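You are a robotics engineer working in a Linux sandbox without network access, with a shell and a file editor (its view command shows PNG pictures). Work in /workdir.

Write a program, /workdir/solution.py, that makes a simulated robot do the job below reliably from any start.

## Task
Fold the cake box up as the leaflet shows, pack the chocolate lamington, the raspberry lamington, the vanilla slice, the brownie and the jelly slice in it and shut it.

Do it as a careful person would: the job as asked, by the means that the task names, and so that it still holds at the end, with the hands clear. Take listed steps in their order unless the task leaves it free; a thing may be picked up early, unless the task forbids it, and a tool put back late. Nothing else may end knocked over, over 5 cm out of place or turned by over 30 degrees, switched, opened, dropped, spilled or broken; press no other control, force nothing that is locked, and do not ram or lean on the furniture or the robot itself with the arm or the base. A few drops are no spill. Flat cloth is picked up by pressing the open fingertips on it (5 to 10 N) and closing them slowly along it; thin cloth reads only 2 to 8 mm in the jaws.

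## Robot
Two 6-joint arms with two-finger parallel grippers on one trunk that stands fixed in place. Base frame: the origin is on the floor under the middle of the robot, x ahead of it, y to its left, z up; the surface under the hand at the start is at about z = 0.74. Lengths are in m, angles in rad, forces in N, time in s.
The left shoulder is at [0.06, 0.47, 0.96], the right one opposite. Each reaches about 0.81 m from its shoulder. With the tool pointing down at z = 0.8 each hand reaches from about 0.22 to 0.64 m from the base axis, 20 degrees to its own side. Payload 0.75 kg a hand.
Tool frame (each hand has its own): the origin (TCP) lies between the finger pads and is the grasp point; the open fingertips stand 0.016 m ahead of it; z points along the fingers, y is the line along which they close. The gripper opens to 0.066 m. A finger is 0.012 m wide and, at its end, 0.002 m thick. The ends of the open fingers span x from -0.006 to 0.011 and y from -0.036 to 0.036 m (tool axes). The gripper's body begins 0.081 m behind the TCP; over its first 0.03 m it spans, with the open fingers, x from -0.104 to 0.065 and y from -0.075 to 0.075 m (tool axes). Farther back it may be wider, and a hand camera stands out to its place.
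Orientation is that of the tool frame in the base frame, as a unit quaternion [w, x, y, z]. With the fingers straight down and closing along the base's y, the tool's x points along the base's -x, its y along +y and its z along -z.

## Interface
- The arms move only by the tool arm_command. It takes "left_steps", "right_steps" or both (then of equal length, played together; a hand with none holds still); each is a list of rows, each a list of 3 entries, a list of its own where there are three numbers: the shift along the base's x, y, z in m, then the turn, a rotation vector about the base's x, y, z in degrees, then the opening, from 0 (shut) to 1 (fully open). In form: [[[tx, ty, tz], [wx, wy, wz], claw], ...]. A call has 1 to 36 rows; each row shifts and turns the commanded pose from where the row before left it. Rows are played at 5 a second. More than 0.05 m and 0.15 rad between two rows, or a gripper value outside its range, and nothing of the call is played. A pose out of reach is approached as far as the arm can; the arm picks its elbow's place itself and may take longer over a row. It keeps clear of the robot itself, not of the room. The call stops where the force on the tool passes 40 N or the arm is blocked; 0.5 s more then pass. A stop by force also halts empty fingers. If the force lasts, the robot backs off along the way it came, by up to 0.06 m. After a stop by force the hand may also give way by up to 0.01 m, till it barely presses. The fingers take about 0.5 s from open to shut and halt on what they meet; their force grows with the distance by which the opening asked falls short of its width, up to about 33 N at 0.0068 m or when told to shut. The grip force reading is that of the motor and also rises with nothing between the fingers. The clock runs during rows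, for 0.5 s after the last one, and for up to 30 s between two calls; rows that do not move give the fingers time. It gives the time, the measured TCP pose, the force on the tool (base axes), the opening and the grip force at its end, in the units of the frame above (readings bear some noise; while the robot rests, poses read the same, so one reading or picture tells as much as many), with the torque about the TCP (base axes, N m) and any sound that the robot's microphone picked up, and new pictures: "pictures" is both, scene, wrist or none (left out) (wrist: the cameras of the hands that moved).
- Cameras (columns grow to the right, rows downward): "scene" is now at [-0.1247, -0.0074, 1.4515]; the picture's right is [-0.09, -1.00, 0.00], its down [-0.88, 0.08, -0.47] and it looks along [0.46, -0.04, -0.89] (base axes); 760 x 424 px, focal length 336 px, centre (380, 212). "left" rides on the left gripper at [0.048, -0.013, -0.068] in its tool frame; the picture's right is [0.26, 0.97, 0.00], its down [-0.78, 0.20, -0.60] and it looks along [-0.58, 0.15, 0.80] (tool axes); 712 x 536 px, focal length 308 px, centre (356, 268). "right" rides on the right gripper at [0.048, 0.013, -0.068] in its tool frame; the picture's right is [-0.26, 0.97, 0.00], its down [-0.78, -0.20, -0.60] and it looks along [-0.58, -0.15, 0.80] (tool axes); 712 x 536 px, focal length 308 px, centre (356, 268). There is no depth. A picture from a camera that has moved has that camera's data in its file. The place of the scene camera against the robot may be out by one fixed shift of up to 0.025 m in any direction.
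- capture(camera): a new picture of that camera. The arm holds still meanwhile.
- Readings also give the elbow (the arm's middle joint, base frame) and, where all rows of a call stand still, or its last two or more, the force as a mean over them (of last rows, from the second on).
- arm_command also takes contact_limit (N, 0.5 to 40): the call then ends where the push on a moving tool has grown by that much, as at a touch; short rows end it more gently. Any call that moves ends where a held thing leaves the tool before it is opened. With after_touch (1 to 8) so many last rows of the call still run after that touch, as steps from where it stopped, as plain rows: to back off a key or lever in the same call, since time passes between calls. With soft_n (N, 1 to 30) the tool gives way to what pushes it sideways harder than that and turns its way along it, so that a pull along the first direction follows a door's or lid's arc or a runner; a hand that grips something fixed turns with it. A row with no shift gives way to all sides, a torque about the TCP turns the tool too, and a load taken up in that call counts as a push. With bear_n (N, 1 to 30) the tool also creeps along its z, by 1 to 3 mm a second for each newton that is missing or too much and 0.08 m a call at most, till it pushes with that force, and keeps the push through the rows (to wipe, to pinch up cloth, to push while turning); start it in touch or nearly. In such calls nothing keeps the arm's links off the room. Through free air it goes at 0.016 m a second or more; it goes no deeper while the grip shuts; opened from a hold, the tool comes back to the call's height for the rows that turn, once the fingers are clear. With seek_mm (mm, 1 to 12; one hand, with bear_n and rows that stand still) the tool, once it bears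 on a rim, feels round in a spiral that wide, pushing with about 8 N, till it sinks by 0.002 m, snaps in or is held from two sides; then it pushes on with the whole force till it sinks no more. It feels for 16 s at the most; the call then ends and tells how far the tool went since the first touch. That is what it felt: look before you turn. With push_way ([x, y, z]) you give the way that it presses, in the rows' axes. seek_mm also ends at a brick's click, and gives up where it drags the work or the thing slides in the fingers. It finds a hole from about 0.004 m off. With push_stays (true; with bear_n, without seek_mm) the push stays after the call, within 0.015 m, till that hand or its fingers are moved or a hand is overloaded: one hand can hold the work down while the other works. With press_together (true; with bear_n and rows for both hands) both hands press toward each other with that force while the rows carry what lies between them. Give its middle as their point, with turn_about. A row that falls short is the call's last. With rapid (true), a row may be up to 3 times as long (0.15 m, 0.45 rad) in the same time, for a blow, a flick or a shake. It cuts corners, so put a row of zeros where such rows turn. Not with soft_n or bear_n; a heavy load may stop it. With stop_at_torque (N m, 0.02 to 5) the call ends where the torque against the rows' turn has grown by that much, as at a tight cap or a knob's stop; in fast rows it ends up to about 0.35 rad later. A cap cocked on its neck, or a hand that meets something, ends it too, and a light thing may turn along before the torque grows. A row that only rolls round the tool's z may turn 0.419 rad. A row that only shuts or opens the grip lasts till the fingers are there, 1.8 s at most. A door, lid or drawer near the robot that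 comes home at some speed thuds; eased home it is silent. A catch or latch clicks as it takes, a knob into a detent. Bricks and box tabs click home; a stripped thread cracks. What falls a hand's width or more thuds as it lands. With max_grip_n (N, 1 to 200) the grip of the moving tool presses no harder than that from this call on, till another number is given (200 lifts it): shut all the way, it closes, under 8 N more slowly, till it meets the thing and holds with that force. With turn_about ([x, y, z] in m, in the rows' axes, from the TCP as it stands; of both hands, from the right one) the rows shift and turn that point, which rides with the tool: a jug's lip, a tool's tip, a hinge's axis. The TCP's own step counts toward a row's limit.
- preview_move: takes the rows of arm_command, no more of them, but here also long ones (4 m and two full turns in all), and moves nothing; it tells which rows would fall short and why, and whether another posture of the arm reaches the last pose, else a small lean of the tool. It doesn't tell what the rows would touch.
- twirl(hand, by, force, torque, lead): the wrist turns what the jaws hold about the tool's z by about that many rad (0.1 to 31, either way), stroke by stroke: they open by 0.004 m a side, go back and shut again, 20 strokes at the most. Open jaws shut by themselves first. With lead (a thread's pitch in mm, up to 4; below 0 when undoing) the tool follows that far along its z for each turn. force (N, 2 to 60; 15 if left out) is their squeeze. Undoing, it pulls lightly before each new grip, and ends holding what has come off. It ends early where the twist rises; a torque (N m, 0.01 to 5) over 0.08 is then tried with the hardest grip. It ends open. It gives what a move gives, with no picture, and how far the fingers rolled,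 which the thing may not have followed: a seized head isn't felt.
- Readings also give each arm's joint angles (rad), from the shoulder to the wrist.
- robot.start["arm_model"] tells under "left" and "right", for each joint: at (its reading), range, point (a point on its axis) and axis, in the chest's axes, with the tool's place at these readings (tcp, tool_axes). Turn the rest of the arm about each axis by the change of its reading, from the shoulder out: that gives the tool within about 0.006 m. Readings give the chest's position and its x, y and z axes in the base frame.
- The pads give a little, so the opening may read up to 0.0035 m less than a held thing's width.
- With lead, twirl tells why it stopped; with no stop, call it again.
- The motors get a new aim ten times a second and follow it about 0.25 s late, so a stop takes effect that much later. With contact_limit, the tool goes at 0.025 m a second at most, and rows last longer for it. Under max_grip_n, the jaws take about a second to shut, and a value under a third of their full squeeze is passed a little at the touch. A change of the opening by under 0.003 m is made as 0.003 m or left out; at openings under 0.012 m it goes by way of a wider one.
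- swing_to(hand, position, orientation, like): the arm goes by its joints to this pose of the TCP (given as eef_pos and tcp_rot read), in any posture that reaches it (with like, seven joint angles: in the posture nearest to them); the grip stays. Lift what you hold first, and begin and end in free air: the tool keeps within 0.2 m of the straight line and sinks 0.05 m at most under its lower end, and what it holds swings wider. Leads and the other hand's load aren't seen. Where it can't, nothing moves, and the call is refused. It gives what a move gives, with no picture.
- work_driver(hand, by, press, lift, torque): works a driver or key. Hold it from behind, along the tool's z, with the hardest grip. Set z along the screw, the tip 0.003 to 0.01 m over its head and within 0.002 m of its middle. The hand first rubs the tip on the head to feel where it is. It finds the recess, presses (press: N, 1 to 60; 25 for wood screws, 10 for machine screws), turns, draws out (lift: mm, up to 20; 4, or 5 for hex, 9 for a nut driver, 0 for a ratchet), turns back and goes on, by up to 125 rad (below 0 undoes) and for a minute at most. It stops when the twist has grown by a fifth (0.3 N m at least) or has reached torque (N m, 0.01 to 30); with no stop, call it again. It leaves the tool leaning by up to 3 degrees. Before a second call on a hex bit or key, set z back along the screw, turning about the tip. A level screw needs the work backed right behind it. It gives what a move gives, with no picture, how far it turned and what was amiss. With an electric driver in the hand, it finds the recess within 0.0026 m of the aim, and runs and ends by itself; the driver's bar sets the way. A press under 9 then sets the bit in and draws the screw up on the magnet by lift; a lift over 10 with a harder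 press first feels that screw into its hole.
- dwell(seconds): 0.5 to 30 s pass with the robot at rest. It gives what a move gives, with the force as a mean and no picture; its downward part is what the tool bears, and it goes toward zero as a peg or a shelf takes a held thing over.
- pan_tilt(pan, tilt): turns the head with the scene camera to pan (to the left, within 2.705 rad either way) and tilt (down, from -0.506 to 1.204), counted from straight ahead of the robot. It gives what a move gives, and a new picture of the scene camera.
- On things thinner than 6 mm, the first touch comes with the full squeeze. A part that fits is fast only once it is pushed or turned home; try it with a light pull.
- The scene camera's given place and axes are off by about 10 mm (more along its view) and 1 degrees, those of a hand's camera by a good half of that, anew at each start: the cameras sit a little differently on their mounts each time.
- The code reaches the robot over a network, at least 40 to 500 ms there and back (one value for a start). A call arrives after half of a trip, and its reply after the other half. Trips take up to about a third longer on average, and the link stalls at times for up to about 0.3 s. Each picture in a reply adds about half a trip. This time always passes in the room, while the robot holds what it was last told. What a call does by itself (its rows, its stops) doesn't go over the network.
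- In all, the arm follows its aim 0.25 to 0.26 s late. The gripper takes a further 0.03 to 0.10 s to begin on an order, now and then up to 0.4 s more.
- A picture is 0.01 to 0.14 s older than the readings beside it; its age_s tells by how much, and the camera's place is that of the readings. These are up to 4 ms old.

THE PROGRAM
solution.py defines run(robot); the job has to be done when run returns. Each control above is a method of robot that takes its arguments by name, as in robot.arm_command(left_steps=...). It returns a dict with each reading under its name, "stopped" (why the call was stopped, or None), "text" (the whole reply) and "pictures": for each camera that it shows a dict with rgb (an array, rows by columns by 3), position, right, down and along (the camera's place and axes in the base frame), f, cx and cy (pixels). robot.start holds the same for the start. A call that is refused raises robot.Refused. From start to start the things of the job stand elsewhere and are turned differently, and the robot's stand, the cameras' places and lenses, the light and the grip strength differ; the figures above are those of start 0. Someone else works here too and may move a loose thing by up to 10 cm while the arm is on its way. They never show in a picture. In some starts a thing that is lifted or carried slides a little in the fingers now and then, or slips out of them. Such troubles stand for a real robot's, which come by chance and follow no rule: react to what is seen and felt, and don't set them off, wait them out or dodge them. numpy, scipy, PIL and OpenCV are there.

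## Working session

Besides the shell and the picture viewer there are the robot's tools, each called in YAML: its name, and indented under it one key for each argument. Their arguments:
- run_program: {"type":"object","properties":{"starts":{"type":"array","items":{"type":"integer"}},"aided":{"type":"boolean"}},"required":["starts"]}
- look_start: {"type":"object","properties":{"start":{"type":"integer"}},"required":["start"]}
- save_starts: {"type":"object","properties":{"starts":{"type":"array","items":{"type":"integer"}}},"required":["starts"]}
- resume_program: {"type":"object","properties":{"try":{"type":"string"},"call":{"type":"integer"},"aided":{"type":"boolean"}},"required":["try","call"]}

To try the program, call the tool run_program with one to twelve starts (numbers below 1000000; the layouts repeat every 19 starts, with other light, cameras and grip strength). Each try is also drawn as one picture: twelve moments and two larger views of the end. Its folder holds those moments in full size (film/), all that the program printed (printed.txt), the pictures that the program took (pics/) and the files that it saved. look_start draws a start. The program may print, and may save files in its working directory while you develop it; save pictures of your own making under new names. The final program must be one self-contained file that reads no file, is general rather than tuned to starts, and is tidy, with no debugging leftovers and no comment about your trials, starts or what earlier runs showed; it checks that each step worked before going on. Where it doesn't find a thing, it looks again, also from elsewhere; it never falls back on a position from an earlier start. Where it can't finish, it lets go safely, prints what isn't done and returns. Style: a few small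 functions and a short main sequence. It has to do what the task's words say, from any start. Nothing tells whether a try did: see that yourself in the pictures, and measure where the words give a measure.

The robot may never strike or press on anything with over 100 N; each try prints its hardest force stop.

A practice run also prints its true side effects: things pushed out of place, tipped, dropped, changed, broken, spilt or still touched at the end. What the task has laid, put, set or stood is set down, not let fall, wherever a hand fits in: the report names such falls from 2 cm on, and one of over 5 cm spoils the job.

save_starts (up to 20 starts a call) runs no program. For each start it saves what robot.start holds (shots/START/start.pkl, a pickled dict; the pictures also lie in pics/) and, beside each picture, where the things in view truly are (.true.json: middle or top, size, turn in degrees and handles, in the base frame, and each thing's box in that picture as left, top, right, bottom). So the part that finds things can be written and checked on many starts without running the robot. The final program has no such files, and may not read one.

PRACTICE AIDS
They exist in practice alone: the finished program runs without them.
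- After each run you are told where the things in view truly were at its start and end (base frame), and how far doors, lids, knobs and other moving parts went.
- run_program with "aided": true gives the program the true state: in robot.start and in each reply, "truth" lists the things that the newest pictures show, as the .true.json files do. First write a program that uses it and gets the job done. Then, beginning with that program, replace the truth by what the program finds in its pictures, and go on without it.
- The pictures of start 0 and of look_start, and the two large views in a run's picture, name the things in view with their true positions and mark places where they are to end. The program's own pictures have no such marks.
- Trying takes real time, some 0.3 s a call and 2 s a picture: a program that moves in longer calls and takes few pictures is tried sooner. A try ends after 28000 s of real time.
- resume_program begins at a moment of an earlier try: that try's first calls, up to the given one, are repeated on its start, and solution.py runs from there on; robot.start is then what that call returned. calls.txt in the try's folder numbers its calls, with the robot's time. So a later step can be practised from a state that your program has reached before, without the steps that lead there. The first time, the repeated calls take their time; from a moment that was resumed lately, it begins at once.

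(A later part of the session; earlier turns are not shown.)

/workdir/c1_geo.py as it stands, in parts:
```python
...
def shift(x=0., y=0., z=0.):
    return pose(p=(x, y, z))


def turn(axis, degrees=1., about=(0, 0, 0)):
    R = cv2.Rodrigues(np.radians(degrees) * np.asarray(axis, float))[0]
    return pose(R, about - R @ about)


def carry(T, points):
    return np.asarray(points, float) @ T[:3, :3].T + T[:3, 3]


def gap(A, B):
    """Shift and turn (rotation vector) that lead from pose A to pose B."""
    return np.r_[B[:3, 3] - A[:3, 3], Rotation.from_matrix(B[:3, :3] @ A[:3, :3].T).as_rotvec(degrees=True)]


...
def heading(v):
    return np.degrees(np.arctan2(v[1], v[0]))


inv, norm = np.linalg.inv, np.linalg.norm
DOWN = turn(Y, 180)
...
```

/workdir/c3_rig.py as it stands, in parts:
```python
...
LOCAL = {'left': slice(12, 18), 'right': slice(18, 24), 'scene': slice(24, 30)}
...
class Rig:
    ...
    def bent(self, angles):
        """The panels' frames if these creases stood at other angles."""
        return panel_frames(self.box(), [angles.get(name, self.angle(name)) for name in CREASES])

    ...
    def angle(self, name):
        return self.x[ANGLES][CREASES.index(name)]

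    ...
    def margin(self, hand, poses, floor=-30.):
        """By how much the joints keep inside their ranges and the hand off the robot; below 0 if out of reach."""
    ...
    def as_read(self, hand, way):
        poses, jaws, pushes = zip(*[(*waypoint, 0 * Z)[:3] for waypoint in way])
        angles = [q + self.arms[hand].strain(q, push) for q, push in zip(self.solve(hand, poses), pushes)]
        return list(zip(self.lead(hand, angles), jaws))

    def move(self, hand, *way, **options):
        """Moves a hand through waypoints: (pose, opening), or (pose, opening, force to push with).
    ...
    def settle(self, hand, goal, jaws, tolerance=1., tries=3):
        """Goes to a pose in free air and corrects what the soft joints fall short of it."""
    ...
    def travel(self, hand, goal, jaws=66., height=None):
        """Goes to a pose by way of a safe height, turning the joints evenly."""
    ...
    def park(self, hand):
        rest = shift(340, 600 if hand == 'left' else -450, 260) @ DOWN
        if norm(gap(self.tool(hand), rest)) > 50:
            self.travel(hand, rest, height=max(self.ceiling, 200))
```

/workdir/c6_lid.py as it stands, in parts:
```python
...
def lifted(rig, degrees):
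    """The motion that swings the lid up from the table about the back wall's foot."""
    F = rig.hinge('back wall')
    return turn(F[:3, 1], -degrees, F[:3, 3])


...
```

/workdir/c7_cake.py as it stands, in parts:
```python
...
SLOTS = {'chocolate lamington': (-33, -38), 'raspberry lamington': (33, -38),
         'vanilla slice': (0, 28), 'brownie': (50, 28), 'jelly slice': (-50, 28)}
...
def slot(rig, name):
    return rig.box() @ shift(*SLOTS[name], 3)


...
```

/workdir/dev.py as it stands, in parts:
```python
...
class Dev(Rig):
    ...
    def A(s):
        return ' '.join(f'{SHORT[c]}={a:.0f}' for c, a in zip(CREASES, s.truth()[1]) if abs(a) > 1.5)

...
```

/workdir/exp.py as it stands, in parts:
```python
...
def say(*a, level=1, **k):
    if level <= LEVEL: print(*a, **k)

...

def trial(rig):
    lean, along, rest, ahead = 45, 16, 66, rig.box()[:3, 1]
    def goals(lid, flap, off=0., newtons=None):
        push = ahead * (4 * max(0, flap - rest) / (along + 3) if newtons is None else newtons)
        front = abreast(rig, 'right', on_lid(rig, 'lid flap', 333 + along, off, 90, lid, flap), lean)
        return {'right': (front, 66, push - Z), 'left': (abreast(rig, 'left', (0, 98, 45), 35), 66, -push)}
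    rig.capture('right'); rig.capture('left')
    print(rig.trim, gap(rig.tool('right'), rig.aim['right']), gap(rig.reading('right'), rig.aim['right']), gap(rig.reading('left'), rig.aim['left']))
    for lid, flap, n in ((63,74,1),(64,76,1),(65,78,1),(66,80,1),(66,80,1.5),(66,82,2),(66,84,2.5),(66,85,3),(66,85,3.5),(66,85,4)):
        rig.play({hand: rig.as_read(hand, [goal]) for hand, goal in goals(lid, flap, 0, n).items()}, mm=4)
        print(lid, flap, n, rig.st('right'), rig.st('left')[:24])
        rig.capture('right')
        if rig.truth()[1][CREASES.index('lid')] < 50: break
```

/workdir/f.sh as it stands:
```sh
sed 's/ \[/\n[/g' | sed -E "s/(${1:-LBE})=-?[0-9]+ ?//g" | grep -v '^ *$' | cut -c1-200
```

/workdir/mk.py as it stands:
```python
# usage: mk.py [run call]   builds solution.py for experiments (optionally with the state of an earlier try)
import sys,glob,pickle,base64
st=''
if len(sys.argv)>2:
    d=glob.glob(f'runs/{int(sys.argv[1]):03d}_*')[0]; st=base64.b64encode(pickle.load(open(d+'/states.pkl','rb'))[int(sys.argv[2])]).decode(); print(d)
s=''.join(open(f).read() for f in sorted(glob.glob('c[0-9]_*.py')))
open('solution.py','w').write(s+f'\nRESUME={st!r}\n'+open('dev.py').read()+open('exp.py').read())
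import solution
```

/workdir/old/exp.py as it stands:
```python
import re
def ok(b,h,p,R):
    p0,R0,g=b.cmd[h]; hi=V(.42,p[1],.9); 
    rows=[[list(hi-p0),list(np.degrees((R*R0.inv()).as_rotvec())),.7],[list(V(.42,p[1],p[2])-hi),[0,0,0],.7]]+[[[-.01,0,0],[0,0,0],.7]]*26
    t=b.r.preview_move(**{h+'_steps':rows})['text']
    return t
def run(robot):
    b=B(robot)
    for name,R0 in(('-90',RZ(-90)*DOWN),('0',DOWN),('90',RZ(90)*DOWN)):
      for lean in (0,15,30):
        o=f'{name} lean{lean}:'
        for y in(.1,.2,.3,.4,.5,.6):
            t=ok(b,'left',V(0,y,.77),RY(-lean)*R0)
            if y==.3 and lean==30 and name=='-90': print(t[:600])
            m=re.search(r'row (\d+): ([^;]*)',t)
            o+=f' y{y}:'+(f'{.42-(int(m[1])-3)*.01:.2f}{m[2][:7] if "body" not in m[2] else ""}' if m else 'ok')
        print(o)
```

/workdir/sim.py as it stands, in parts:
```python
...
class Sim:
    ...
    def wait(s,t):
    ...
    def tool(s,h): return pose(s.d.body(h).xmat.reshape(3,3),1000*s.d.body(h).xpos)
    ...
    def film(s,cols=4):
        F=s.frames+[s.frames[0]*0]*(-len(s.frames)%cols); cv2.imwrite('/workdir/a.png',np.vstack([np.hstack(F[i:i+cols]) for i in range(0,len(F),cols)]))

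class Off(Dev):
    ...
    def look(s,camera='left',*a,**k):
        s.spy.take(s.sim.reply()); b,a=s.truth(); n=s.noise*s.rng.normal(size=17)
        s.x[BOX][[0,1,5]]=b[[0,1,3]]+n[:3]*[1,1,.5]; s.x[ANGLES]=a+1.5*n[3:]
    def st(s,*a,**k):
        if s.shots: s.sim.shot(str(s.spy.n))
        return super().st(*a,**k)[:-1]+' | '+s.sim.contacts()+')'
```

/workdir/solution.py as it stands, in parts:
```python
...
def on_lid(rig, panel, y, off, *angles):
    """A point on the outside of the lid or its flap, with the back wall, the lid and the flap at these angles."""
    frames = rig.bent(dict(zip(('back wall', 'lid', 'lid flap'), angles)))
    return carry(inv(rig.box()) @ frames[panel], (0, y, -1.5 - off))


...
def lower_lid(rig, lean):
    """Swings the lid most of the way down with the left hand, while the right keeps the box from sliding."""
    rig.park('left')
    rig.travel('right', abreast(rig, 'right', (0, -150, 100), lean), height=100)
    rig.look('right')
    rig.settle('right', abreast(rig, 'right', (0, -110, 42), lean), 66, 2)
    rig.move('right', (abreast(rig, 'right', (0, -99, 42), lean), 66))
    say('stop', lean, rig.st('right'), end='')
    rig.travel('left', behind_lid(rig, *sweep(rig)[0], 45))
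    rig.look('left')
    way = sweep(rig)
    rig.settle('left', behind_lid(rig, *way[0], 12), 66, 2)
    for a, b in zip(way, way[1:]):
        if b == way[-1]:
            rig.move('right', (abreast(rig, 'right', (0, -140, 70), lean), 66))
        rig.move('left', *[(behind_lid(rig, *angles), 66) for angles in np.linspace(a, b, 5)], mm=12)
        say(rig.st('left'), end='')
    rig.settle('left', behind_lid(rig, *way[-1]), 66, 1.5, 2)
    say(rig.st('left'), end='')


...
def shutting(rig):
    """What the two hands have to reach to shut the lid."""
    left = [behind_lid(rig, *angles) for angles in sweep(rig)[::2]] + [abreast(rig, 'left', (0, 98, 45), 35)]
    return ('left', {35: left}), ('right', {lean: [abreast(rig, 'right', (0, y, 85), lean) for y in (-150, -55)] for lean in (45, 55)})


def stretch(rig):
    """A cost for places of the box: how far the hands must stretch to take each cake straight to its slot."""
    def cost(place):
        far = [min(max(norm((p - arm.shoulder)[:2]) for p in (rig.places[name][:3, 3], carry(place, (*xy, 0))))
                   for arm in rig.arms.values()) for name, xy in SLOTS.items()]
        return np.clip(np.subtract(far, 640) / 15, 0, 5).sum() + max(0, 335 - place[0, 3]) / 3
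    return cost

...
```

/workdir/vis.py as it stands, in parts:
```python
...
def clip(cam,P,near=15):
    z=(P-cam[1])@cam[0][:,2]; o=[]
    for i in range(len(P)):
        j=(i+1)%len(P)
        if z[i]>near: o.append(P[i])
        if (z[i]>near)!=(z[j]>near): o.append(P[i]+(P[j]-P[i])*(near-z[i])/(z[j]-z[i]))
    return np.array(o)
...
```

```bash
cd /workdir; cat runs/053_start10/printed.txt | sh f.sh 'RS|LS|RFE|LFE|FW|WT|IW' | tail -32 | cut -c1-130; cat t10.py; sed -n 1,200p sim.py
```

```text
02:04:39
stop 32 
[642](1,-103,37 w66 g0 F-4,-7,2 b-3,0,-1 y0 RBE=83 LBE=85 BW=21 FL=98 RW=91 LW=100)
[647](-0,219,177 w50 g0 F1,1,-4 b-2,-1,-1 y-1 RBE=83 LBE=85 BW=21 LID=4 FL=98 RW=91 LW=100)
[648](0,92,198 w50 g0 F-3,4,0 b-2,0,-1 y-1 RBE=83 LBE=85 BW=21 LID=9 FL=98 RW=91 LW=100)
[649](1,47,176 w50 g0 F-3,4,1 b-2,0,-1 y-1 RBE=83 LBE=85 BW=21 LID=25 FL=98 RW=91 LW=100)
[650](2,10,145 w50 g0 F-2,4,2 b-2,0,-1 y-1 RBE=83 LBE=85 BW=21 LID=46 FL=98 RW=91 LW=100)
[653](2,-16,109 w50 g0 F-3,4,2 b-2,-1,-1 y-1 RBE=83 LBE=85 BW=90 LID=65 FL=98 RW=91 LW=100)
[654](1,-28,78 w50 g0 F-3,4,3 b-2,-1,-1 y-1 RBE=83 LBE=85 BW=90 LID=80 FL=98 RW=91 LW=100)
[656](1,-31,70 w50 g0 F1,-0,5 b-2,-1,-1 y-1 RBE=83 LBE=85 BW=90 LID=83 FL=98 RW=91 LW=100)
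[657](1,-32,61 w50 g1 F1,-1,3 b-2,-1,-1 y-1 RBE=83 LBE=85 BW=90 LID=88 FL=98 RW=91 LW=100)
[658](1,-32,52 w50 g0 F0,1,5 b-2,-1,-1 y-1 RBE=83 LBE=85 BW=90 LID=92 FL=98 RW=91 LW=100)
[661](-1,-32,51 w50 g0 F-0,0,22 b-2,-1,-1 y-1 RBE=83 LBE=85 BW=90 LID=92 FL=99 RW=91 LW=100)
[663](-3,-30,61 w50 g0 F0,-1,-3 b-3,1,-1 y-1 RBE=83 LBE=85 BW=89 LID=89 FL=98 RW=91 LW=100)
[664](-2,-30,175 w50 g0 F1,-0,-5 b-3,1,-1 y-1 RBE=83 LBE=85 BW=83 LID=61 FL=98 RW=91 LW=100)
[666](-1,-31,179 w50 g0 F1,-4,-1 b-3,1,-1 y-1 RBE=83 LBE=85 BW=83 LID=61 FL=98 RW=91 LW=100)real 86 calls 666
exec(open('sim.py').read())
LEVEL=1
DONE=dict(RS=88,LS=88,RFE=90,LFE=90,FW=90,WT=90,IW=90,RBE=90,LBE=90,BW=40,FL=float(sys.argv[3]),RW=98,LW=98)
box=eval(sys.argv[1]); B=shift(*box[:2])@turn(Z,box[2])
sim=Sim(box,DONE,pad=3.5,cakes=[carry(B,(*xy,0))[:2] for xy in SLOTS.values()],mcake=float(sys.argv[2])); sim.wait(2); rig=Off(sim); rig.shots=True; rig.ceiling=190
sim.view=(90+box[2],0); sim.zoom=.9; sim.centre=B[:3,3]+120*Z; sim.size=(380,280)
def arrange(rig,*tasks,**k):
    out=[]
    for h,ways in tasks:
        m={k:rig.margin(h,v) for k,v in ways.items()}; print(h,m); out.append(max(m,key=m.get))
    return out
print(rig.A())
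shut(rig); print(sim.peak); sim.film()
# my own rough model (from measurements) of the arms and the blank, for trying out manoeuvres offline
import glob, pickle, copy, sys, mujoco
exec(''.join(open(f).read() for f in sorted(glob.glob('/workdir/c[0-9]_*.py'))))
RESUME=''
exec(open('/workdir/dev.py').read())
START=pickle.load(open('/workdir/shots/10/start.pkl','rb'))
def fmt(v): return ' '.join(f'{x:.6g}' for x in np.ravel(v))
def quat(R): return np.roll(Rotation.from_matrix(R).as_quat(),1)
def boxpts(lo,hi): return np.array([[x,y,z] for x in (lo[0],hi[0]) for y in (lo[1],hi[1]) for z in (lo[2],hi[2])],float)
def finger(s,L=75): return np.array([[x,s*y,-.5] for x in (-4.8,4.9) for y in (.4,2.4)]+[[x,s*y,-L] for x in (-4.8-.352*L,4.9+.213*L) for y in (.095*L,2.4+.4*L)])
BODY={'rail':boxpts((-22,-77,-120),(18,77,-92)),'cam':boxpts((32,-26,-105),(60,26,-82)),'d405':boxpts((-110,-22,-140),(-55,22,-98)),'palm':boxpts((-40,-35,-200),(36,35,-112))}
def build(k=1.,pad=4.8,wt=1.15,mass=.06,muf=.8,mut=.5,muc=.4,cakes=(),mcake=.03):
    meshes={}; 
    def mesh(n,P): meshes[n]=np.array(P,float)/1000; return n
    def panel(n):
        O=np.array(PANELS[n][3],float); par,pt,way,_=PANELS[n]
        if n=='inner wall': O=np.array(rectangle(-87,87,-205.7,-156.5))
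        if n=='base': O=np.array(rectangle(-91.5,91.5,-96.5,96.5))
        P=np.r_[np.c_[O,np.full(len(O),1.5)],np.c_[O,np.full(len(O),-1.5)]]
        area=abs(np.cross(np.c_[O,0*O[:,0]],np.roll(np.c_[O,0*O[:,0]],-1,0))[:,2].sum())/2
        g=f'<geom name="{n}" type="mesh" mesh="{mesh("m"+n,P)}" mass="{mass*area/140000}" friction="{muc}" contype="1" conaffinity="15"/>'
        if len(O)==4 and n!='lid flap': g=f'<geom name="{n}" type="box" pos="{fmt(P.mean(0)/1000)}" size="{fmt(np.ptp(P,axis=0)/2000)}" mass="{mass*area/140000}" friction="{muc}" contype="1" conaffinity="15"/>'
        if par is None: j='<freejoint name="box"/>'
        else:
            H=flat_hinge(n); L=dict(ear=50,wing=175,flap=156).get(n.split()[-1],183)
            kk=k*.22/15*57.3*L/183*(wt if n=='wall top' else 1)
            j=f'<joint name="{n}" pos="{fmt(H[:3,3]/1000)}" axis="{fmt(-H[:3,1])}" stiffness="{kk}" damping="{kk*.01}" armature="2e-5" frictionloss="{kk*.035}" solimpfriction=".995 .999 .001"/>'
        return f'<body name="{n}">{j}{g}'+''.join(panel(c) for c in NAMES if PANELS[c][0]==n)+'</body>'
    arms='';act='';eq=''
    kp=[43,265,227,10.4,37.1,10.4];da=[5.76,20,18.5,1.41,4.8,.6];fl=[.15,2.6,1.3,.05,.1,.03];ar=[.1,.395,.383,.02,.05,.01]
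    for h in ('left','right'):
        a=Arm(START,h); s=''
        for i in range(6):
            s+=f'<body name="{h}{i}" gravcomp="1"><inertial pos="{fmt(a.points[i]/1000)}" mass=".3" diaginertia="1e-3 1e-3 1e-3"/><joint name="{h}{i}" pos="{fmt(a.points[i]/1000)}" axis="{fmt(a.axes[i])}" ref="{np.radians(a.at[i])}" range="{fmt(np.radians(a.range[i]))}" damping="{da[i]}" frictionloss="{fl[i]}" armature="{ar[i]}" solimpfriction=".99 .999 .001"/>'
            if i in(1,2): s+=f'<geom name="{h} link{i}" type="capsule" size=".03" fromto="{fmt(a.points[i]/1000)} {fmt(a.points[[0,2,4][i]]/1000)}" contype="{2 if h=="left" else 8}" conaffinity="{8 if h=="left" else 0}"/>'
            act+=f'<position name="{h}{i}" joint="{h}{i}" kp="{kp[i]}"/>'
        s+=f'<body name="{h}" gravcomp="1" pos="{fmt(a.home[:3,3]/1000)}" quat="{fmt(quat(a.home[:3,:3]))}">'
        for n,P in BODY.items(): s+=f'<geom name="{h} {n}" type="mesh" mesh="{mesh(n,P)}" mass=".05" contype="{2 if h=="left" else 8}" conaffinity="{8 if h=="left" else 0}" friction=".5"/>'
        for sg in(1,-1):
            s+=f'<body gravcomp="1"><joint name="{h}f{sg}" type="slide" axis="0 {sg} 0" range="-.001 .033" armature=".24" damping="60"/><geom name="{h} f{sg:+d}" type="mesh" mesh="{mesh(f"f{sg}",finger(sg))}" mass=".03" friction="{muf} .003" condim="4" contype="{2 if h=="left" else 8}" conaffinity="{8 if h=="left" else 0}"/><geom name="{h} f{sg:+d}p" type="box" size="{pad/1000} .0012 .002" pos="0 {sg*.0012} -.002" mass=".001" friction="{muf}" contype="{2 if h=="left" else 8}" conaffinity="0"/></body>'
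            act+=f'<position name="{h}f{sg}" joint="{h}f{sg}" kp="9700" forcerange="-33 33"/>'
        eq+=f'<joint joint1="{h}f1" joint2="{h}f-1" solref=".004 1" solimp=".99 .999 .001"/>'
        arms+=s+'</body>'*7
    ck=''.join(f'<body pos="{c[0]/1000} {c[1]/1000} .018"><freejoint/><geom name="cake{i}" type="mesh" mesh="{mesh("cake",boxpts((-19,-24,-14),(19,24,14)))}" mass="{mcake}" contype="1" conaffinity="15"/></body>' for i,c in enumerate(cakes))
    b=panel('base')
    xml=f'''<mujoco><compiler angle="radian"/><option timestep=".002" integrator="implicitfast" cone="elliptic" impratio="20" noslip_iterations="3"/><default><geom solref=".005 1" solimp=".97 .995 .0005"/></default>
    <asset>{''.join(f'<mesh name="{n}" vertex="{fmt(P)}"/>' for n,P in meshes.items())}</asset><worldbody><geom name="table" type="plane" size="2 2 .1" friction="{mut}" contype="4" conaffinity="11"/>{b}{arms}{ck}</worldbody><equality>{eq}</equality><actuator>{act}</actuator></mujoco>'''
    return mujoco.MjModel.from_xml_string(xml)

class Sim:
    Refused=ValueError
    def __init__(s,box=(400,330,0),sets={},**k):
        s.m=m=build(**k); s.d=d=mujoco.MjData(m); s.arm={h:Arm(START,h) for h in OFFSET}
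        s.cq=np.array([m.joint(c).qposadr[0] for c in CREASES]); s.q={h:np.array([m.joint(f'{h}{i}').qposadr[0] for i in range(6)]) for h in OFFSET}
        s.u={h:m.actuator(h+'0').id for h in OFFSET}; s.set=np.array([sets.get(SHORT[c],0.) for c in CREASES],float)
        d.qpos[:7]=[box[0]/1000,box[1]/1000,.0015,*quat(turn(Z,box[2])[:3,:3])]; d.qpos[s.cq]=np.radians(s.set); s.cj=np.array([m.joint(c).id for c in CREASES]); s.k0=m.jnt_stiffness[s.cj].copy()
        s.reach=15+np.maximum(0,s.set)*.75; s.set=s.set-.11*s.reach*(s.set>5)
        s.cmd={};s.open={};s.qc={};s.frames=[];s.locked=False;s.peak={}
        for h,p in(('left',(350,350,280)),('right',(350,-150,250))):
            T=shift(*p)@DOWN; q=s.arm[h].posture(T); s.qc[h]=q; d.qpos[s.q[h]]=d.ctrl[s.u[h]:s.u[h]+6]=np.radians(q); s.cmd[h]=T@inv(TIPS); s.open[h]=66.
            d.ctrl[s.u[h]+6:s.u[h]+8]=d.qpos[s.q[h][-1]+1:s.q[h][-1]+3]=.033
        s.wait(.3); s.start={**START,**s.reply()}
    def wait(s,t):
        for _ in range(int(round(t/.02))):
            a=np.degrees(s.d.qpos[s.cq]); e=a-s.set
            s.set=np.maximum(s.set,np.where(a>15,.52*(a-15),-99)); s.reach=np.maximum(s.reach,a-s.set); s.set=np.minimum(s.set,a+s.reach); s.set+=.02*np.where(abs(e)>12,e,0)/160
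            s.m.jnt_stiffness[s.cj]=s.k0*15/s.reach
            s.m.qpos_spring[s.cq]=np.radians(s.set)
            if not s.locked and abs(a[6:9]-90).max()<12 and abs(a[6:9].sum()-270)<6: s.locked=True; print('  CLICK')
            if s.locked: s.m.qpos_spring[s.cq[6:9]]=np.pi/2; s.m.jnt_stiffness[[s.m.joint(c).id for c in CREASES[6:9]]]=5
            mujoco.mj_step(s.m,s.d,10)
    def tool(s,h): return pose(s.d.body(h).xmat.reshape(3,3),1000*s.d.body(h).xpos)
    def wrench(s,h):
        T,J=s.arm[h].forward(np.degrees(s.d.qpos[s.q[h]])); J=np.r_[np.degrees(J[:3])/1000,J[3:]]
        w=-np.linalg.solve(J@J.T+1e-5*np.eye(6),J@s.d.actuator_force[s.u[h]:s.u[h]+6]); return w[:3],w[3:]+np.cross(T[:3,:3]@TIPS[:3,3]/1000,w[:3])
    def reply(s,stopped=None,text=''):
        r=dict(stopped=stopped,text=text+(stopped or ''),time_s=s.d.time)
        for h in OFFSET:
            T=s.tool(h)@inv(TIPS); q=np.zeros(7); q[Arm.JOINTS]=s.d.qpos[s.q[h]]; f,t=s.wrench(h)
            r.update({h+'_eef_pos':T[:3,3]/1000+TABLE_Z*Z,h+'_tcp_rot':quat(T[:3,:3]),h+'_force':f,h+'_wrist_torque':t,h+'_joint angles':q,
                      h+'_width':max(0,s.d.qpos[s.q[h][-1]+1:s.q[h][-1]+3].sum()),h+'_grasp_force':abs(s.d.actuator_force[s.u[h]+6])})
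        B=s.d.body('base'); R=B.xmat.reshape(3,3)
        r['truth']=[dict(name='cake box',centre=B.xpos+[0,0,.74],yaw=heading(R[:,0]))]+[dict(name='cake box '+c,now=a) for c,a in zip(CREASES,np.degrees(s.d.qpos[s.cq]))]
        return r
    def dwell(s,seconds): s.calls+=1; s.wait(seconds); return s.reply()
    def arm_command(s,left_steps=None,right_steps=None,max_grip_n=None,**k):
        st={h:r for h,r in(('left',left_steps),('right',right_steps)) if r}; stopped=None; text=''; s.calls+=1
        for h in st:
            if max_grip_n: g=min(33,max_grip_n); s.m.actuator_forcerange[s.u[h]+6:s.u[h]+8]=-g,33
        for i in range(len(next(iter(st.values())))):
            q0={h:s.qc[h] for h in st}; o0=dict(s.open)
            for h,r in st.items():
                s.cmd[h]=nudge(s.cmd[h],np.r_[1000*np.array(r[i][0]),r[i][1]]); s.open[h]=66*r[i][2]; a=s.arm[h]
                s.qc[h]=np.clip(a.inverse(s.cmd[h]@TIPS,s.qc[h]),*a.range.T); e=gap(a.forward(s.qc[h])[0],s.cmd[h]@TIPS)
                if norm(e[:3])>4 or norm(e[3:])>4: text=f'{h} hand out of reach {e}'
            for j in range(1,6):
                for h in st:
                    s.d.ctrl[s.u[h]:s.u[h]+6]=np.radians(q0[h]+(s.qc[h]-q0[h])*j/5); o=o0[h]+(s.open[h]-o0[h])*j/5
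                    s.d.ctrl[s.u[h]+6:s.u[h]+8]=(o if o>.1 else -7)/2000
                s.wait(.04)
            s.note()
            if s.every and (i%s.every==s.every-1): s.shot()
            if any(max([f for n,f in s.contacts(True) if h in n],default=0)>45 and norm(s.wrench(h)[0])>40 for h in st): stopped='force stop'; break
        if stopped or text:
            for h in st: s.qc[h]=np.degrees(s.d.qpos[s.q[h]]); s.d.ctrl[s.u[h]:s.u[h]+6]=s.d.qpos[s.q[h]]; s.cmd[h]=s.tool(h)@inv(TIPS)
        s.wait(.9); return s.reply(stopped,text)
    every=0; calls=0
    def contacts(s,raw=False):
        out={}; f=np.zeros(6)
        for i,c in enumerate(s.d.contact):
            n=sorted((SHORT.get(s.m.geom(g).name,s.m.geom(g).name.replace('1p','1')) for g in c.geom),key=lambda n:not n.startswith(('left','right')))
            mujoco.mj_contactForce(s.m,s.d,i,f); out['/'.join(n)]=out.get('/'.join(n),0)+f[0]
        out=[(n,f) for n,f in out.items() if f>.7 and not('table' in n and not n.startswith(('left','right')))]
        return out if raw else ' '.join(f'{n.replace("left ","L").replace("right ","R")}:{f:.0f}' for n,f in out)
    def note(s):
        for n,f in s.contacts(True):
            if n.startswith(('left','right')) and ' f' not in n.split('/')[0]: s.peak[n]=max(s.peak.get(n,(0,0)),(round(f),s.calls))
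    hide=(); view=(90,0); centre=None; zoom=1.5; size=(300,240)
    def shot(s,label='',view=None):
        az,el=view or s.view; R=(turn(Z,az)@turn(X,90-el))[:3,:3]; W,H=s.size; im=np.full((H,W,3),255,np.uint8); faces=[]
        c=np.array(s.centre if s.centre is not None else 1000*s.d.body('base').xpos+40*Z)
        px=lambda P:np.round(16*(((P-c)@R)[:,:2]*[s.zoom,-s.zoom]+[W/2,H/2])).astype(np.int32)
        for g in range(s.m.ngeom):
            n=s.m.geom(g).name; i=s.m.geom_dataid[g]
            if i<0 and n not in PANELS or n in s.hide: continue
            V=boxpts(-s.m.geom_size[g],s.m.geom_size[g]) if i<0 else s.m.mesh_vert[s.m.mesh_vertadr[i]:][:s.m.mesh_vertnum[i]]; V=1000*(V@s.d.geom_xmat[g].reshape(3,3).T+s.d.geom_xpos[g])
            col=(60,130,200) if n in PANELS else (200,80,60) if n.startswith('left') else (60,160,60) if n.startswith('right') else (150,100,250)
            if n in PANELS and 'ear' in n: col=(40,40,230)
            faces.append((((V-c)@R)[:,2].mean(),cv2.convexHull(px(V)),col))
        for _,P,col in sorted(faces,key=lambda f:f[0]):
            o=im.copy(); cv2.fillConvexPoly(o,P,col,cv2.LINE_AA,4); im=cv2.addWeighted(o,.25,im,.75,0); cv2.polylines(im,[P],True,col,1,cv2.LINE_AA,4)
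        if el==0: y=int(H/2+c[2]*s.zoom); cv2.line(im,(0,y),(W,y),(0,0,0))
        cv2.putText(im,f'{len(s.frames)} {label}',(2,12),0,.4,(0,0,0)); cv2.rectangle(im,(0,0),(W,H),(0,0,0)); s.frames.append(im)
    def film(s,cols=4):
        F=s.frames+[s.frames[0]*0]*(-len(s.frames)%cols); cv2.imwrite('/workdir/a.png',np.vstack([np.hstack(F[i:i+cols]) for i in range(0,len(F),cols)]))

class Off(Dev):
    noise=0.; rng=np.random.default_rng(0); shots=False
    def __init__(s,sim): s.sim=sim; super().__init__(sim); s.look('left')
    def snap(s): pass
    def look(s,camera='left',*a,**k):
        s.spy.take(s.sim.reply()); b,a=s.truth(); n=s.noise*s.rng.normal(size=17)
        s.x[BOX][[0,1,5]]=b[[0,1,3]]+n[:3]*[1,1,.5]; s.x[ANGLES]=a+1.5*n[3:]
    def st(s,*a,**k):
        if s.shots: s.sim.shot(str(s.spy.n))
        return super().st(*a,**k)[:-1]+' | '+s.sim.contacts()+')'
```

View /workdir/runs/053_start10/film.png

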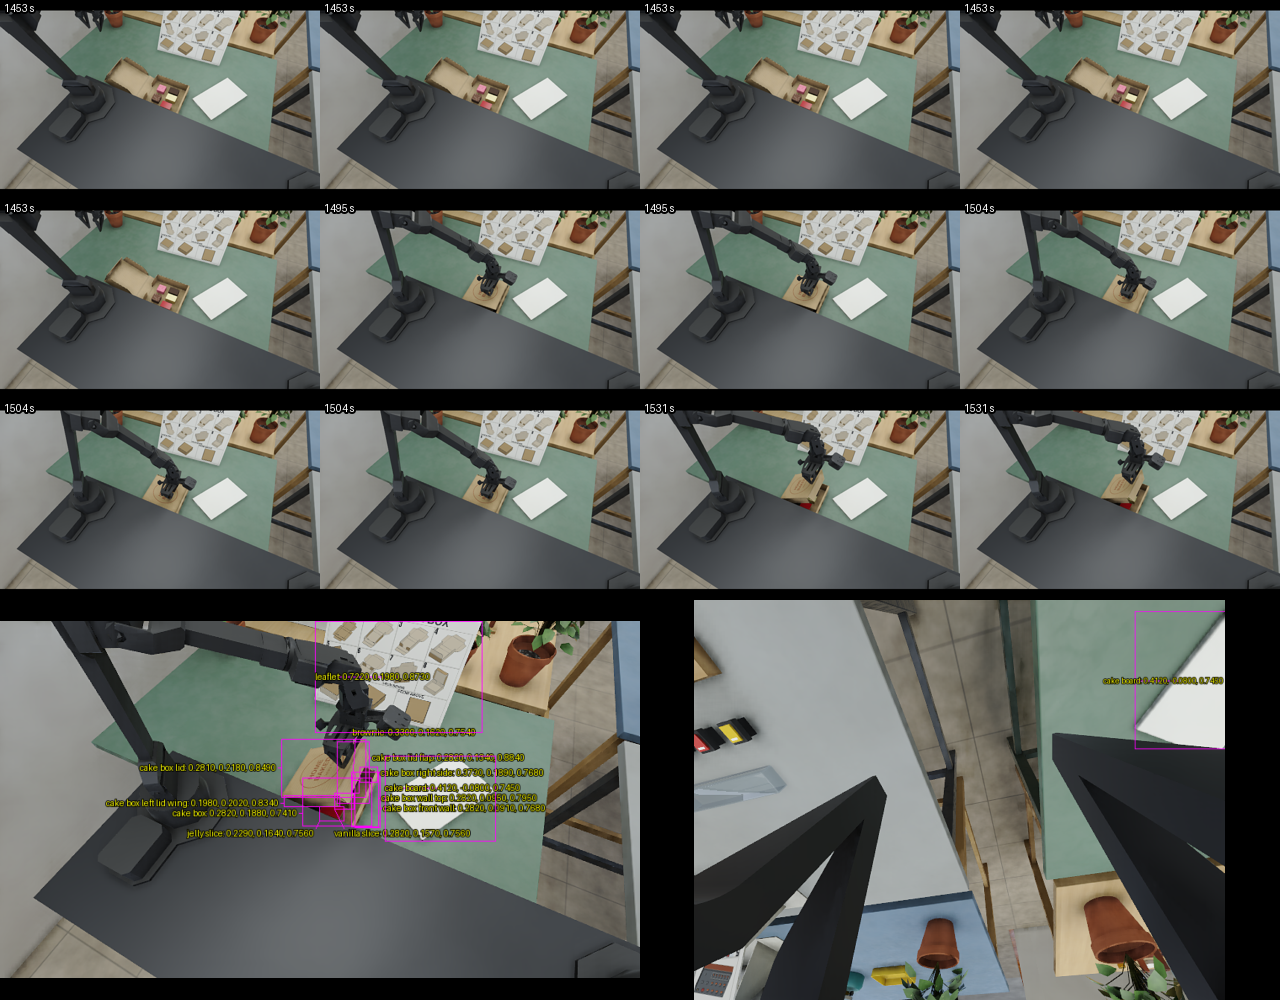

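```bash
cd /workdir; cp c8_shut.py old/c8_friction.py
cat > c8_shut.py <<'E'


# ---------------------------------------------------------------- shutting the lid

def abreast(rig, point, lean):
    """Pose of the right hand in front of the box, with the upper corners of both fingertips side by side at this point."""
    return rig.box() @ shift(*point) @ turn(Z, 90) @ turn(Y, -lean) @ DOWN @ shift(4.8)


def on_lid(rig, panel, y, off, *angles):
    """A point on the outside of the lid or its flap, with the back wall, the lid and the flap at these angles."""
    frames = rig.bent(dict(zip(('back wall', 'lid', 'lid flap'), angles)))
    return carry(inv(rig.box()) @ frames[panel], (0, y, -1.5 - off))


def astride(rig, wall, lid, y, off=0.):
    """Waypoint with one left fingertip on the lid's back and, once that is low enough, the other behind the back wall."""
    tip = on_lid(rig, 'lid', y, off, wall, lid)
    reach = np.array([0, 98, 40]) - tip
    lean, jaws = min(38, -heading(reach[1:]) % 360), min(66, norm(reach))
    return rig.box() @ shift(*tip) @ turn(X, -lean) @ shift(y=jaws / 2 + 1) @ DOWN, jaws


def sweep(rig):
    """The lid's way. The fingertip slides toward the hinge as it pushes, so that its friction holds the box down."""
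    wall, lid = rig.angle('back wall'), rig.angle('lid')
    return [(wall, lid, 324), (max(wall, 55), lid + 2, 314), (86, max(lid + 4, 10), 290), (90, max(lid + 8, 25), 250), (90, 46, 212), (90, 64, 207)]


def lower_lid(rig, lean):
    """Swings the lid most of the way down with the left hand, while the right keeps the box from sliding."""
    rig.park('left')
    rig.travel('right', abreast(rig, (0, -150, 100), lean), height=100)
    rig.look('right')
    rig.settle('right', abreast(rig, (0, -110, 42), lean), 66, 2)
    rig.move('right', (abreast(rig, (0, -99, 42), lean), 66))
    say('stop', lean, rig.st('right'), end='')
    rig.travel('left', *astride(rig, *sweep(rig)[0][:2], 375, 30))
    rig.look('left')
    way = sweep(rig)
    rig.settle('left', *astride(rig, *way[0][:2], 340, 22), 2)
    for a, b in zip(way, way[1:]):
        if b == way[-1]:
            rig.move('right', (abreast(rig, (0, -140, 70), lean), 66))
        rig.move('left', *[astride(rig, *angles) for angles in np.linspace(a, b, 5)], mm=12)
        say(rig.st('left'), end='')


def tuck_flap(rig, lean):
    """The right fingertips bend the flap in and lead it down inside the front wall, while the left hand lowers the lid."""
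    rest, ahead = rig.angle('lid flap'), rig.box()[:3, 1]

    def both(lid, flap, along, off=0.):
        push = ahead * 3 * max(0, flap - rest) / along * (not off)
        goals = {'right': (abreast(rig, on_lid(rig, 'lid flap', 333 + along, off, 90, lid, flap), lean), 66, push),
                 'left': (*astride(rig, 90, lid, 207), -push - 4 * Z)}
        rig.play({hand: rig.as_read(hand, [goal]) for hand, goal in goals.items()}, mm=5)
        errors = {hand: gap(rig.tool(hand), goal[0]) for hand, goal in goals.items()}
        for hand in errors:
            rig.trim[hand][:3] += .5 * errors[hand][:3]
        say(' [', *errors['left'][:3].round(), *errors['right'][:3].round(), rig.st('right')[2:], end='')

    rig.move('right', (abreast(rig, (0, -140, 125), lean), 66), mm=20)
    for state in ((65, rest, 27, 25), (66, rest, 27, 8), (66, rest + 4, 27), (66, 88, 27), (67, 100, 27), (68, 106, 27), (71, 107, 27),
                  (74, 107, 26), (77, 105, 24), (80, 102, 21), (82, 99, 17), (82, 96, 17, 12)):
        both(*state)
    rig.move('right', (abreast(rig, (0, -115, 80), lean), 66), (abreast(rig, (0, -105, 125), lean), 66))
    say('let', rig.st('right'), end='')


def press_lid(rig, lean):
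    """Presses the lid home, and keeps it there till its crease has eased."""
    rig.move('left', (*astride(rig, 90, 88, 207), -4 * Z - 2 * rig.box()[:3, 1]))
    say(rig.st('left'), end='')
    rig.move('right', *[(abreast(rig, (0, -62, z), lean), 66) for z in (120, 85)])
    say(rig.st('right'), end='')
    rig.move('right', (abreast(rig, (0, -62, 58), lean), 66, -10 * Z), mm=5)
    say(rig.st('right'), end='')
    rig.wait(30)
    rig.move('left', (rig.box() @ shift(0, 20, 40) @ inv(rig.box()) @ rig.tool('left'), 66))
    rig.move('right', (abreast(rig, (0, -62, 75), lean), 66))
    say(rig.st('right'), end='')
    rig.move('right', (abreast(rig, (0, -150, 130), lean), 66))
    say(rig.st('right'), end='')


def shut(rig, lean=45):
    lower_lid(rig, lean)
    tuck_flap(rig, lean)
    press_lid(rig, lean)


def shutting(rig):
    """What the two hands have to reach to shut the lid."""
    left = [astride(rig, *angles)[0] for angles in sweep(rig)[::2] + [(90, 88, 207)]]
    return ('left', {0: left}), ('right', {lean: [abreast(rig, (0, y, 85), lean) for y in (-150, -55)] for lean in (45, 55)})


def stretch(rig):
    """A cost for places of the box: how far the hands must stretch to take each cake straight to its slot."""
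    def cost(place):
        far = [min(max(norm((p - arm.shoulder)[:2]) for p in (rig.places[name][:3, 3], carry(place, (*xy, 0))))
                   for arm in rig.arms.values()) for name, xy in SLOTS.items()]
        return np.clip(np.subtract(far, 640) / 15, 0, 5).sum() + max(0, 335 - place[0, 3]) / 3
    return cost
E
cat > t10.py <<'E'
exec(open('sim.py').read())
LEVEL=1
DONE=dict(RS=88,LS=88,RFE=90,LFE=90,FW=90,WT=90,IW=90,RBE=90,LBE=90,BW=30,FL=float(sys.argv[3]),RW=98,LW=98)
box=eval(sys.argv[1]); B=shift(*box[:2])@turn(Z,box[2])
sim=Sim(box,DONE,pad=3.5,cakes=[carry(B,(*xy,0))[:2] for xy in SLOTS.values()],mcake=.02,muf=float(sys.argv[2])); sim.wait(2); rig=Off(sim); rig.shots=True; rig.ceiling=190
sim.view=(90+box[2],0); sim.zoom=.8; sim.centre=B[:3,3]+120*Z+30*Y; sim.size=(320,230)
print(rig.A(),[{k:round(rig.margin(h,v)) for k,v in w.items()} for h,w in shutting(rig)])
if len(sys.argv)>4:
    e=eval(sys.argv[4]); rig.x[LOCAL['left']][:3]=e[:3]; rig.x[LOCAL['right']][:3]=e[3:]; pl=rig.play
    def play(*a,**k):
        r=pl(*a,**k); rig.x[LOCAL['left']][:3]=e[:3]; rig.x[LOCAL['right']][:3]=e[3:]; return r
    rig.play=play
shut(rig); sim.wait(10); rig.look(); print('\nEND',rig.A(),sim.peak); sim.film(5)
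E
python3 t10.py '(340,180,0)' .45 70 | sh f.sh 'RS|LS|RFE|LFE|FW|WT|IW|RBE|LBE|RW|LW' | cut -c1-190
```

```text
  CLICK
BW=22 FL=70 
[{0: 18}, {45: 13, 55: 12}]
stop 45 
[7](-0,-102,39 w66 g0 F-8,-12,6 b0,-0,-0 y0 BW=17 FL=70 | )
[10](-0,248,160 w66 g0 F11,5,-4 b-0,-1,-0 y0 BW=51 LID=8 FL=70 | Lf-1/LID:1)
[11](1,118,172 w66 g0 F-10,3,5 b0,-1,-0 y0 BW=84 LID=11 FL=70 | WT/RFE:1 WT/LFE:1 Lf-1/LID:1)
[12](2,86,126 w66 g0 F-2,3,10 b0,-1,-0 y0 BW=91 LID=22 FL=70 | WT/RFE:1 BW/RBE:1 WT/LFE:1 BW/LBE:1 Rf-1/FW:1 Lf-1/LID:2)
[13](2,80,81 w66 g0 F-1,2,13 b0,-1,-0 y0 BW=91 LID=42 FL=70 | WT/RFE:2 BW/RBE:1 WT/LFE:2 BW/LBE:1 Rf-1/FW:1 Lf-1/LID:3)
[15](2,71,64 w66 g1 F-8,4,13 b0,-1,-0 y-0 BW=91 LID=59 FL=70 | WT/RFE:2 BW/RBE:1 WT/LFE:2 BW/LBE:1 Lf-1/LID:4)
[ -1.0 -1.0 -1.0 -0.0 -1.0 -0.0 17](0,-110,129 w66 g0 F-9,-12,3 b0,-1,-0 y-0 BW=91 LID=63 FL=70 | WT/RFE:2 BW/RBE:1 WT/LFE:2 BW/LBE:1 Lf-1/LID:4)
[ -1.0 -0.0 0.0 0.0 0.0 1.0 18](-0,-100,113 w66 g0 F-8,-12,4 b0,-1,-0 y-0 BW=91 LID=65 FL=70 | WT/RFE:2 WT/LFE:2 Lf-1/LID:4)
[ -1.0 -0.0 1.0 -1.0 1.0 -0.0 19](1,-93,106 w66 g0 F-9,-15,4 b0,-2,-0 y0 BW=90 LID=66 FL=75 | WT/RFE:1 WT/LFE:2 Lf-1/LID:4 Rf+1/FL:1 Rf-1/FL:1)
[ -1.0 -0.0 1.0 -1.0 1.0 -0.0 20](1,-88,103 w66 g0 F-9,-17,5 b0,-1,-0 y0 BW=90 LID=66 FL=88 | WT/RFE:1 WT/LFE:2 Lf-1/LID:4 Rf+1/FL:3 Rf-1/FL:1)
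[ -2.0 -0.0 1.0 -2.0 1.0 -0.0 21](2,-84,97 w66 g0 F-8,-17,5 b1,-1,-0 y0 BW=90 LID=67 FL=101 | WT/LFE:1 Lf-1/LID:5 Rf+1/FL:5)
[ 0.0 1.0 -1.0 -1.0 -0.0 -2.0 22](1,-80,95 w66 g0 F-8,-18,6 b1,-1,-0 y-0 BW=89 LID=69 FL=104 | RBE/RW:1 WT/LFE:2 LBE/LW:1 Lf+1/BW:2 Lf-1/LID:3 Rf+1/FL:4 Rf-1/FL:1)
[ 1.0 1.0 0.0 -2.0 0.0 -0.0 23](2,-82,84 w66 g0 F1,-4,6 b1,-1,-0 y-0 BW=90 LID=72 FL=106 | RBE/RW:1 WT/LFE:2 LBE/LW:1 Lf+1/BW:4 Lf-1/LID:4 Rf+1/FL:4 Rf-1/FL:1)
[ 1.0 1.0 0.0 -2.0 0.0 0.0 24](2,-84,76 w66 g0 F1,-4,6 b1,-1,-0 y-0 BW=90 LID=74 FL=106 | WT/RFE:1 WT/LFE:1 Lf+1/BW:4 Lf-1/LID:4 Rf+1/FL:3 Rf-1/FL:1)
[ 1.0 2.0 -0.0 -1.0 -0.0 1.0 25](1,-86,68 w66 g0 F1,-3,5 b1,-1,-0 y-0 BW=90 LID=76 FL=106 | WT/RFE:2 Lf+1/BW:4 Lf-1/LID:5 Rf+1/FL:3 Rf-1/FL:1)
[ 1.0 2.0 -0.0 1.0 -0.0 1.0 26](-1,-87,61 w66 g0 F1,-3,4 b1,-1,-0 y-0 BW=91 LID=79 FL=104 | WT/RFE:3 Lf+1/BW:4 Lf-1/LID:8 Rf+1/FL:2 Rf-1/FL:2)
[ 2.0 2.0 -1.0 1.0 -1.0 -0.0 27](-1,-88,60 w66 g0 F0,-5,3 b0,-1,-0 y-0 BW=91 LID=80 FL=104 | WT/RFE:2 BW/RBE:1 BW/LBE:1 Lf+1/BW:3 Lf-1/LID:13 Rf+1/FL:2 Rf-1/FL:4)
[ 1.0 2.0 -1.0 4.0 -2.0 -6.0 28](-4,-100,66 w66 g0 F8,12,-5 b0,-1,-0 y-0 BW=91 LID=81 FL=96 | WT/RFE:1 RBE/RW:2 LBE/LW:2 IW/FL:1 Lf-1/LID:5)let 
[29](-1,-108,125 w66 g0 F0,-0,-6 b0,-1,-0 y-0 BW=91 LID=81 FL=96 | WT/RFE:1 RBE/RW:2 LBE/LW:2 IW/FL:1 Lf-1/LID:5)
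[30](-1,68,51 w61 g1 F-9,6,12 b0,-1,-0 y-0 BW=91 LID=85 FL=94 | WT/RFE:1 BW/RBE:6 RBE/RW:6 WT/LFE:1 BW/LBE:6 LBE/LW:6 IW/FL:1 Lf-1/LID:5)
[31](-2,-66,78 w66 g0 F1,0,5 b0,-1,-0 y-0 BW=91 LID=85 FL=94 | WT/RFE:1 BW/RBE:5 RBE/RW:6 WT/LFE:1 BW/LBE:7 LBE/LW:6 IW/FL:1 Lf-1/LID:5)
[32](-2,-66,52 w66 g0 F-5,-7,16 b0,-0,-0 y-0 BW=91 LID=92 FL=87 | base/LBE:11 base/FL:10 IW/RFE:5 BW/RBE:2 RBE/RW:16 IW/LFE:5 BW/LBE:8 LBE/LW:18 IW/FL:11 Rf+1/LID:8 Rf-1/LID:9)
[35](-1,-65,75 w66 g0 F-0,-0,-5 b0,1,-0 y-1 BW=91 LID=88 FL=91 | base/RBE:3 base/LBE:3 IW/RFE:2 BW/RBE:12 RBE/RW:9 IW/LFE:2 BW/LBE:12 LBE/LW:17 IW/FL:4)
[36](-2,-153,129 w66 g0 F8,11,-4 b0,1,-0 y-1 BW=91 LID=88 FL=92 | IW/RFE:1 BW/RBE:9 RBE/RW:14 IW/LFE:1 BW/LBE:12 LBE/LW:7 IW/FL:4)
END BW=91 LID=87 FL=92 {}
```

View /workdir/a.png

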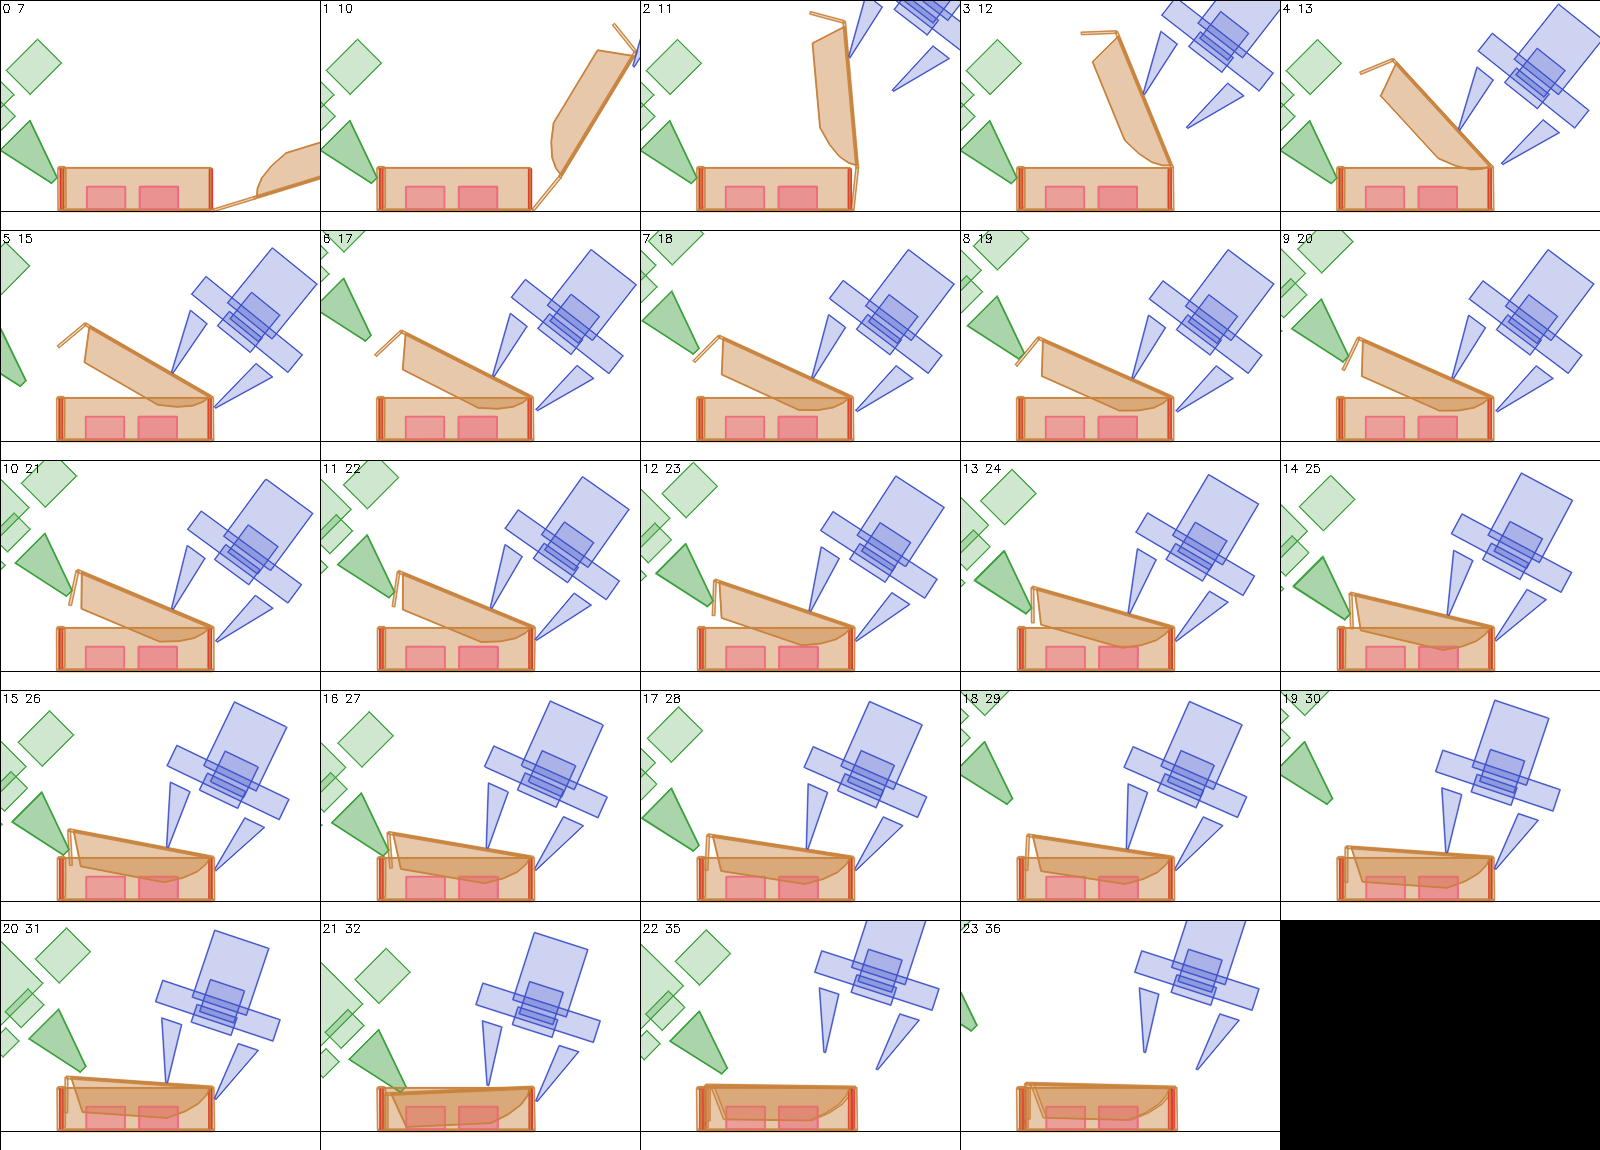

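```bash
cd /workdir; python3 - <<'E'
s=open('/workdir/exp.py').read()
open('/workdir/exp.py','w').write(s[:s.index('def trial')]+'''def trial(rig):
    shut(rig, 45)
    rig.park('right'); rig.park('left'); rig.wait(20); rig.look('scene'); print(rig.A()); rig.wait(30); rig.wait(30); rig.look('scene'); print(rig.A())
''')
E
python3 mk.py 55 558; (for e in '(0,0,0,0,0,0)' '(0,3,3,0,-3,-3)' '(0,-3,-3,0,3,3)' '(0,3,-3,0,-3,3)' '(0,-3,3,0,3,-3)'; do for mu in .4 .8; do echo $e $mu $(python3 t10.py '(340,180,0)' $mu 64 $e | tail -1); done; done > o1.txt 2>&1 &) 
```

```text
runs/055_start10
```

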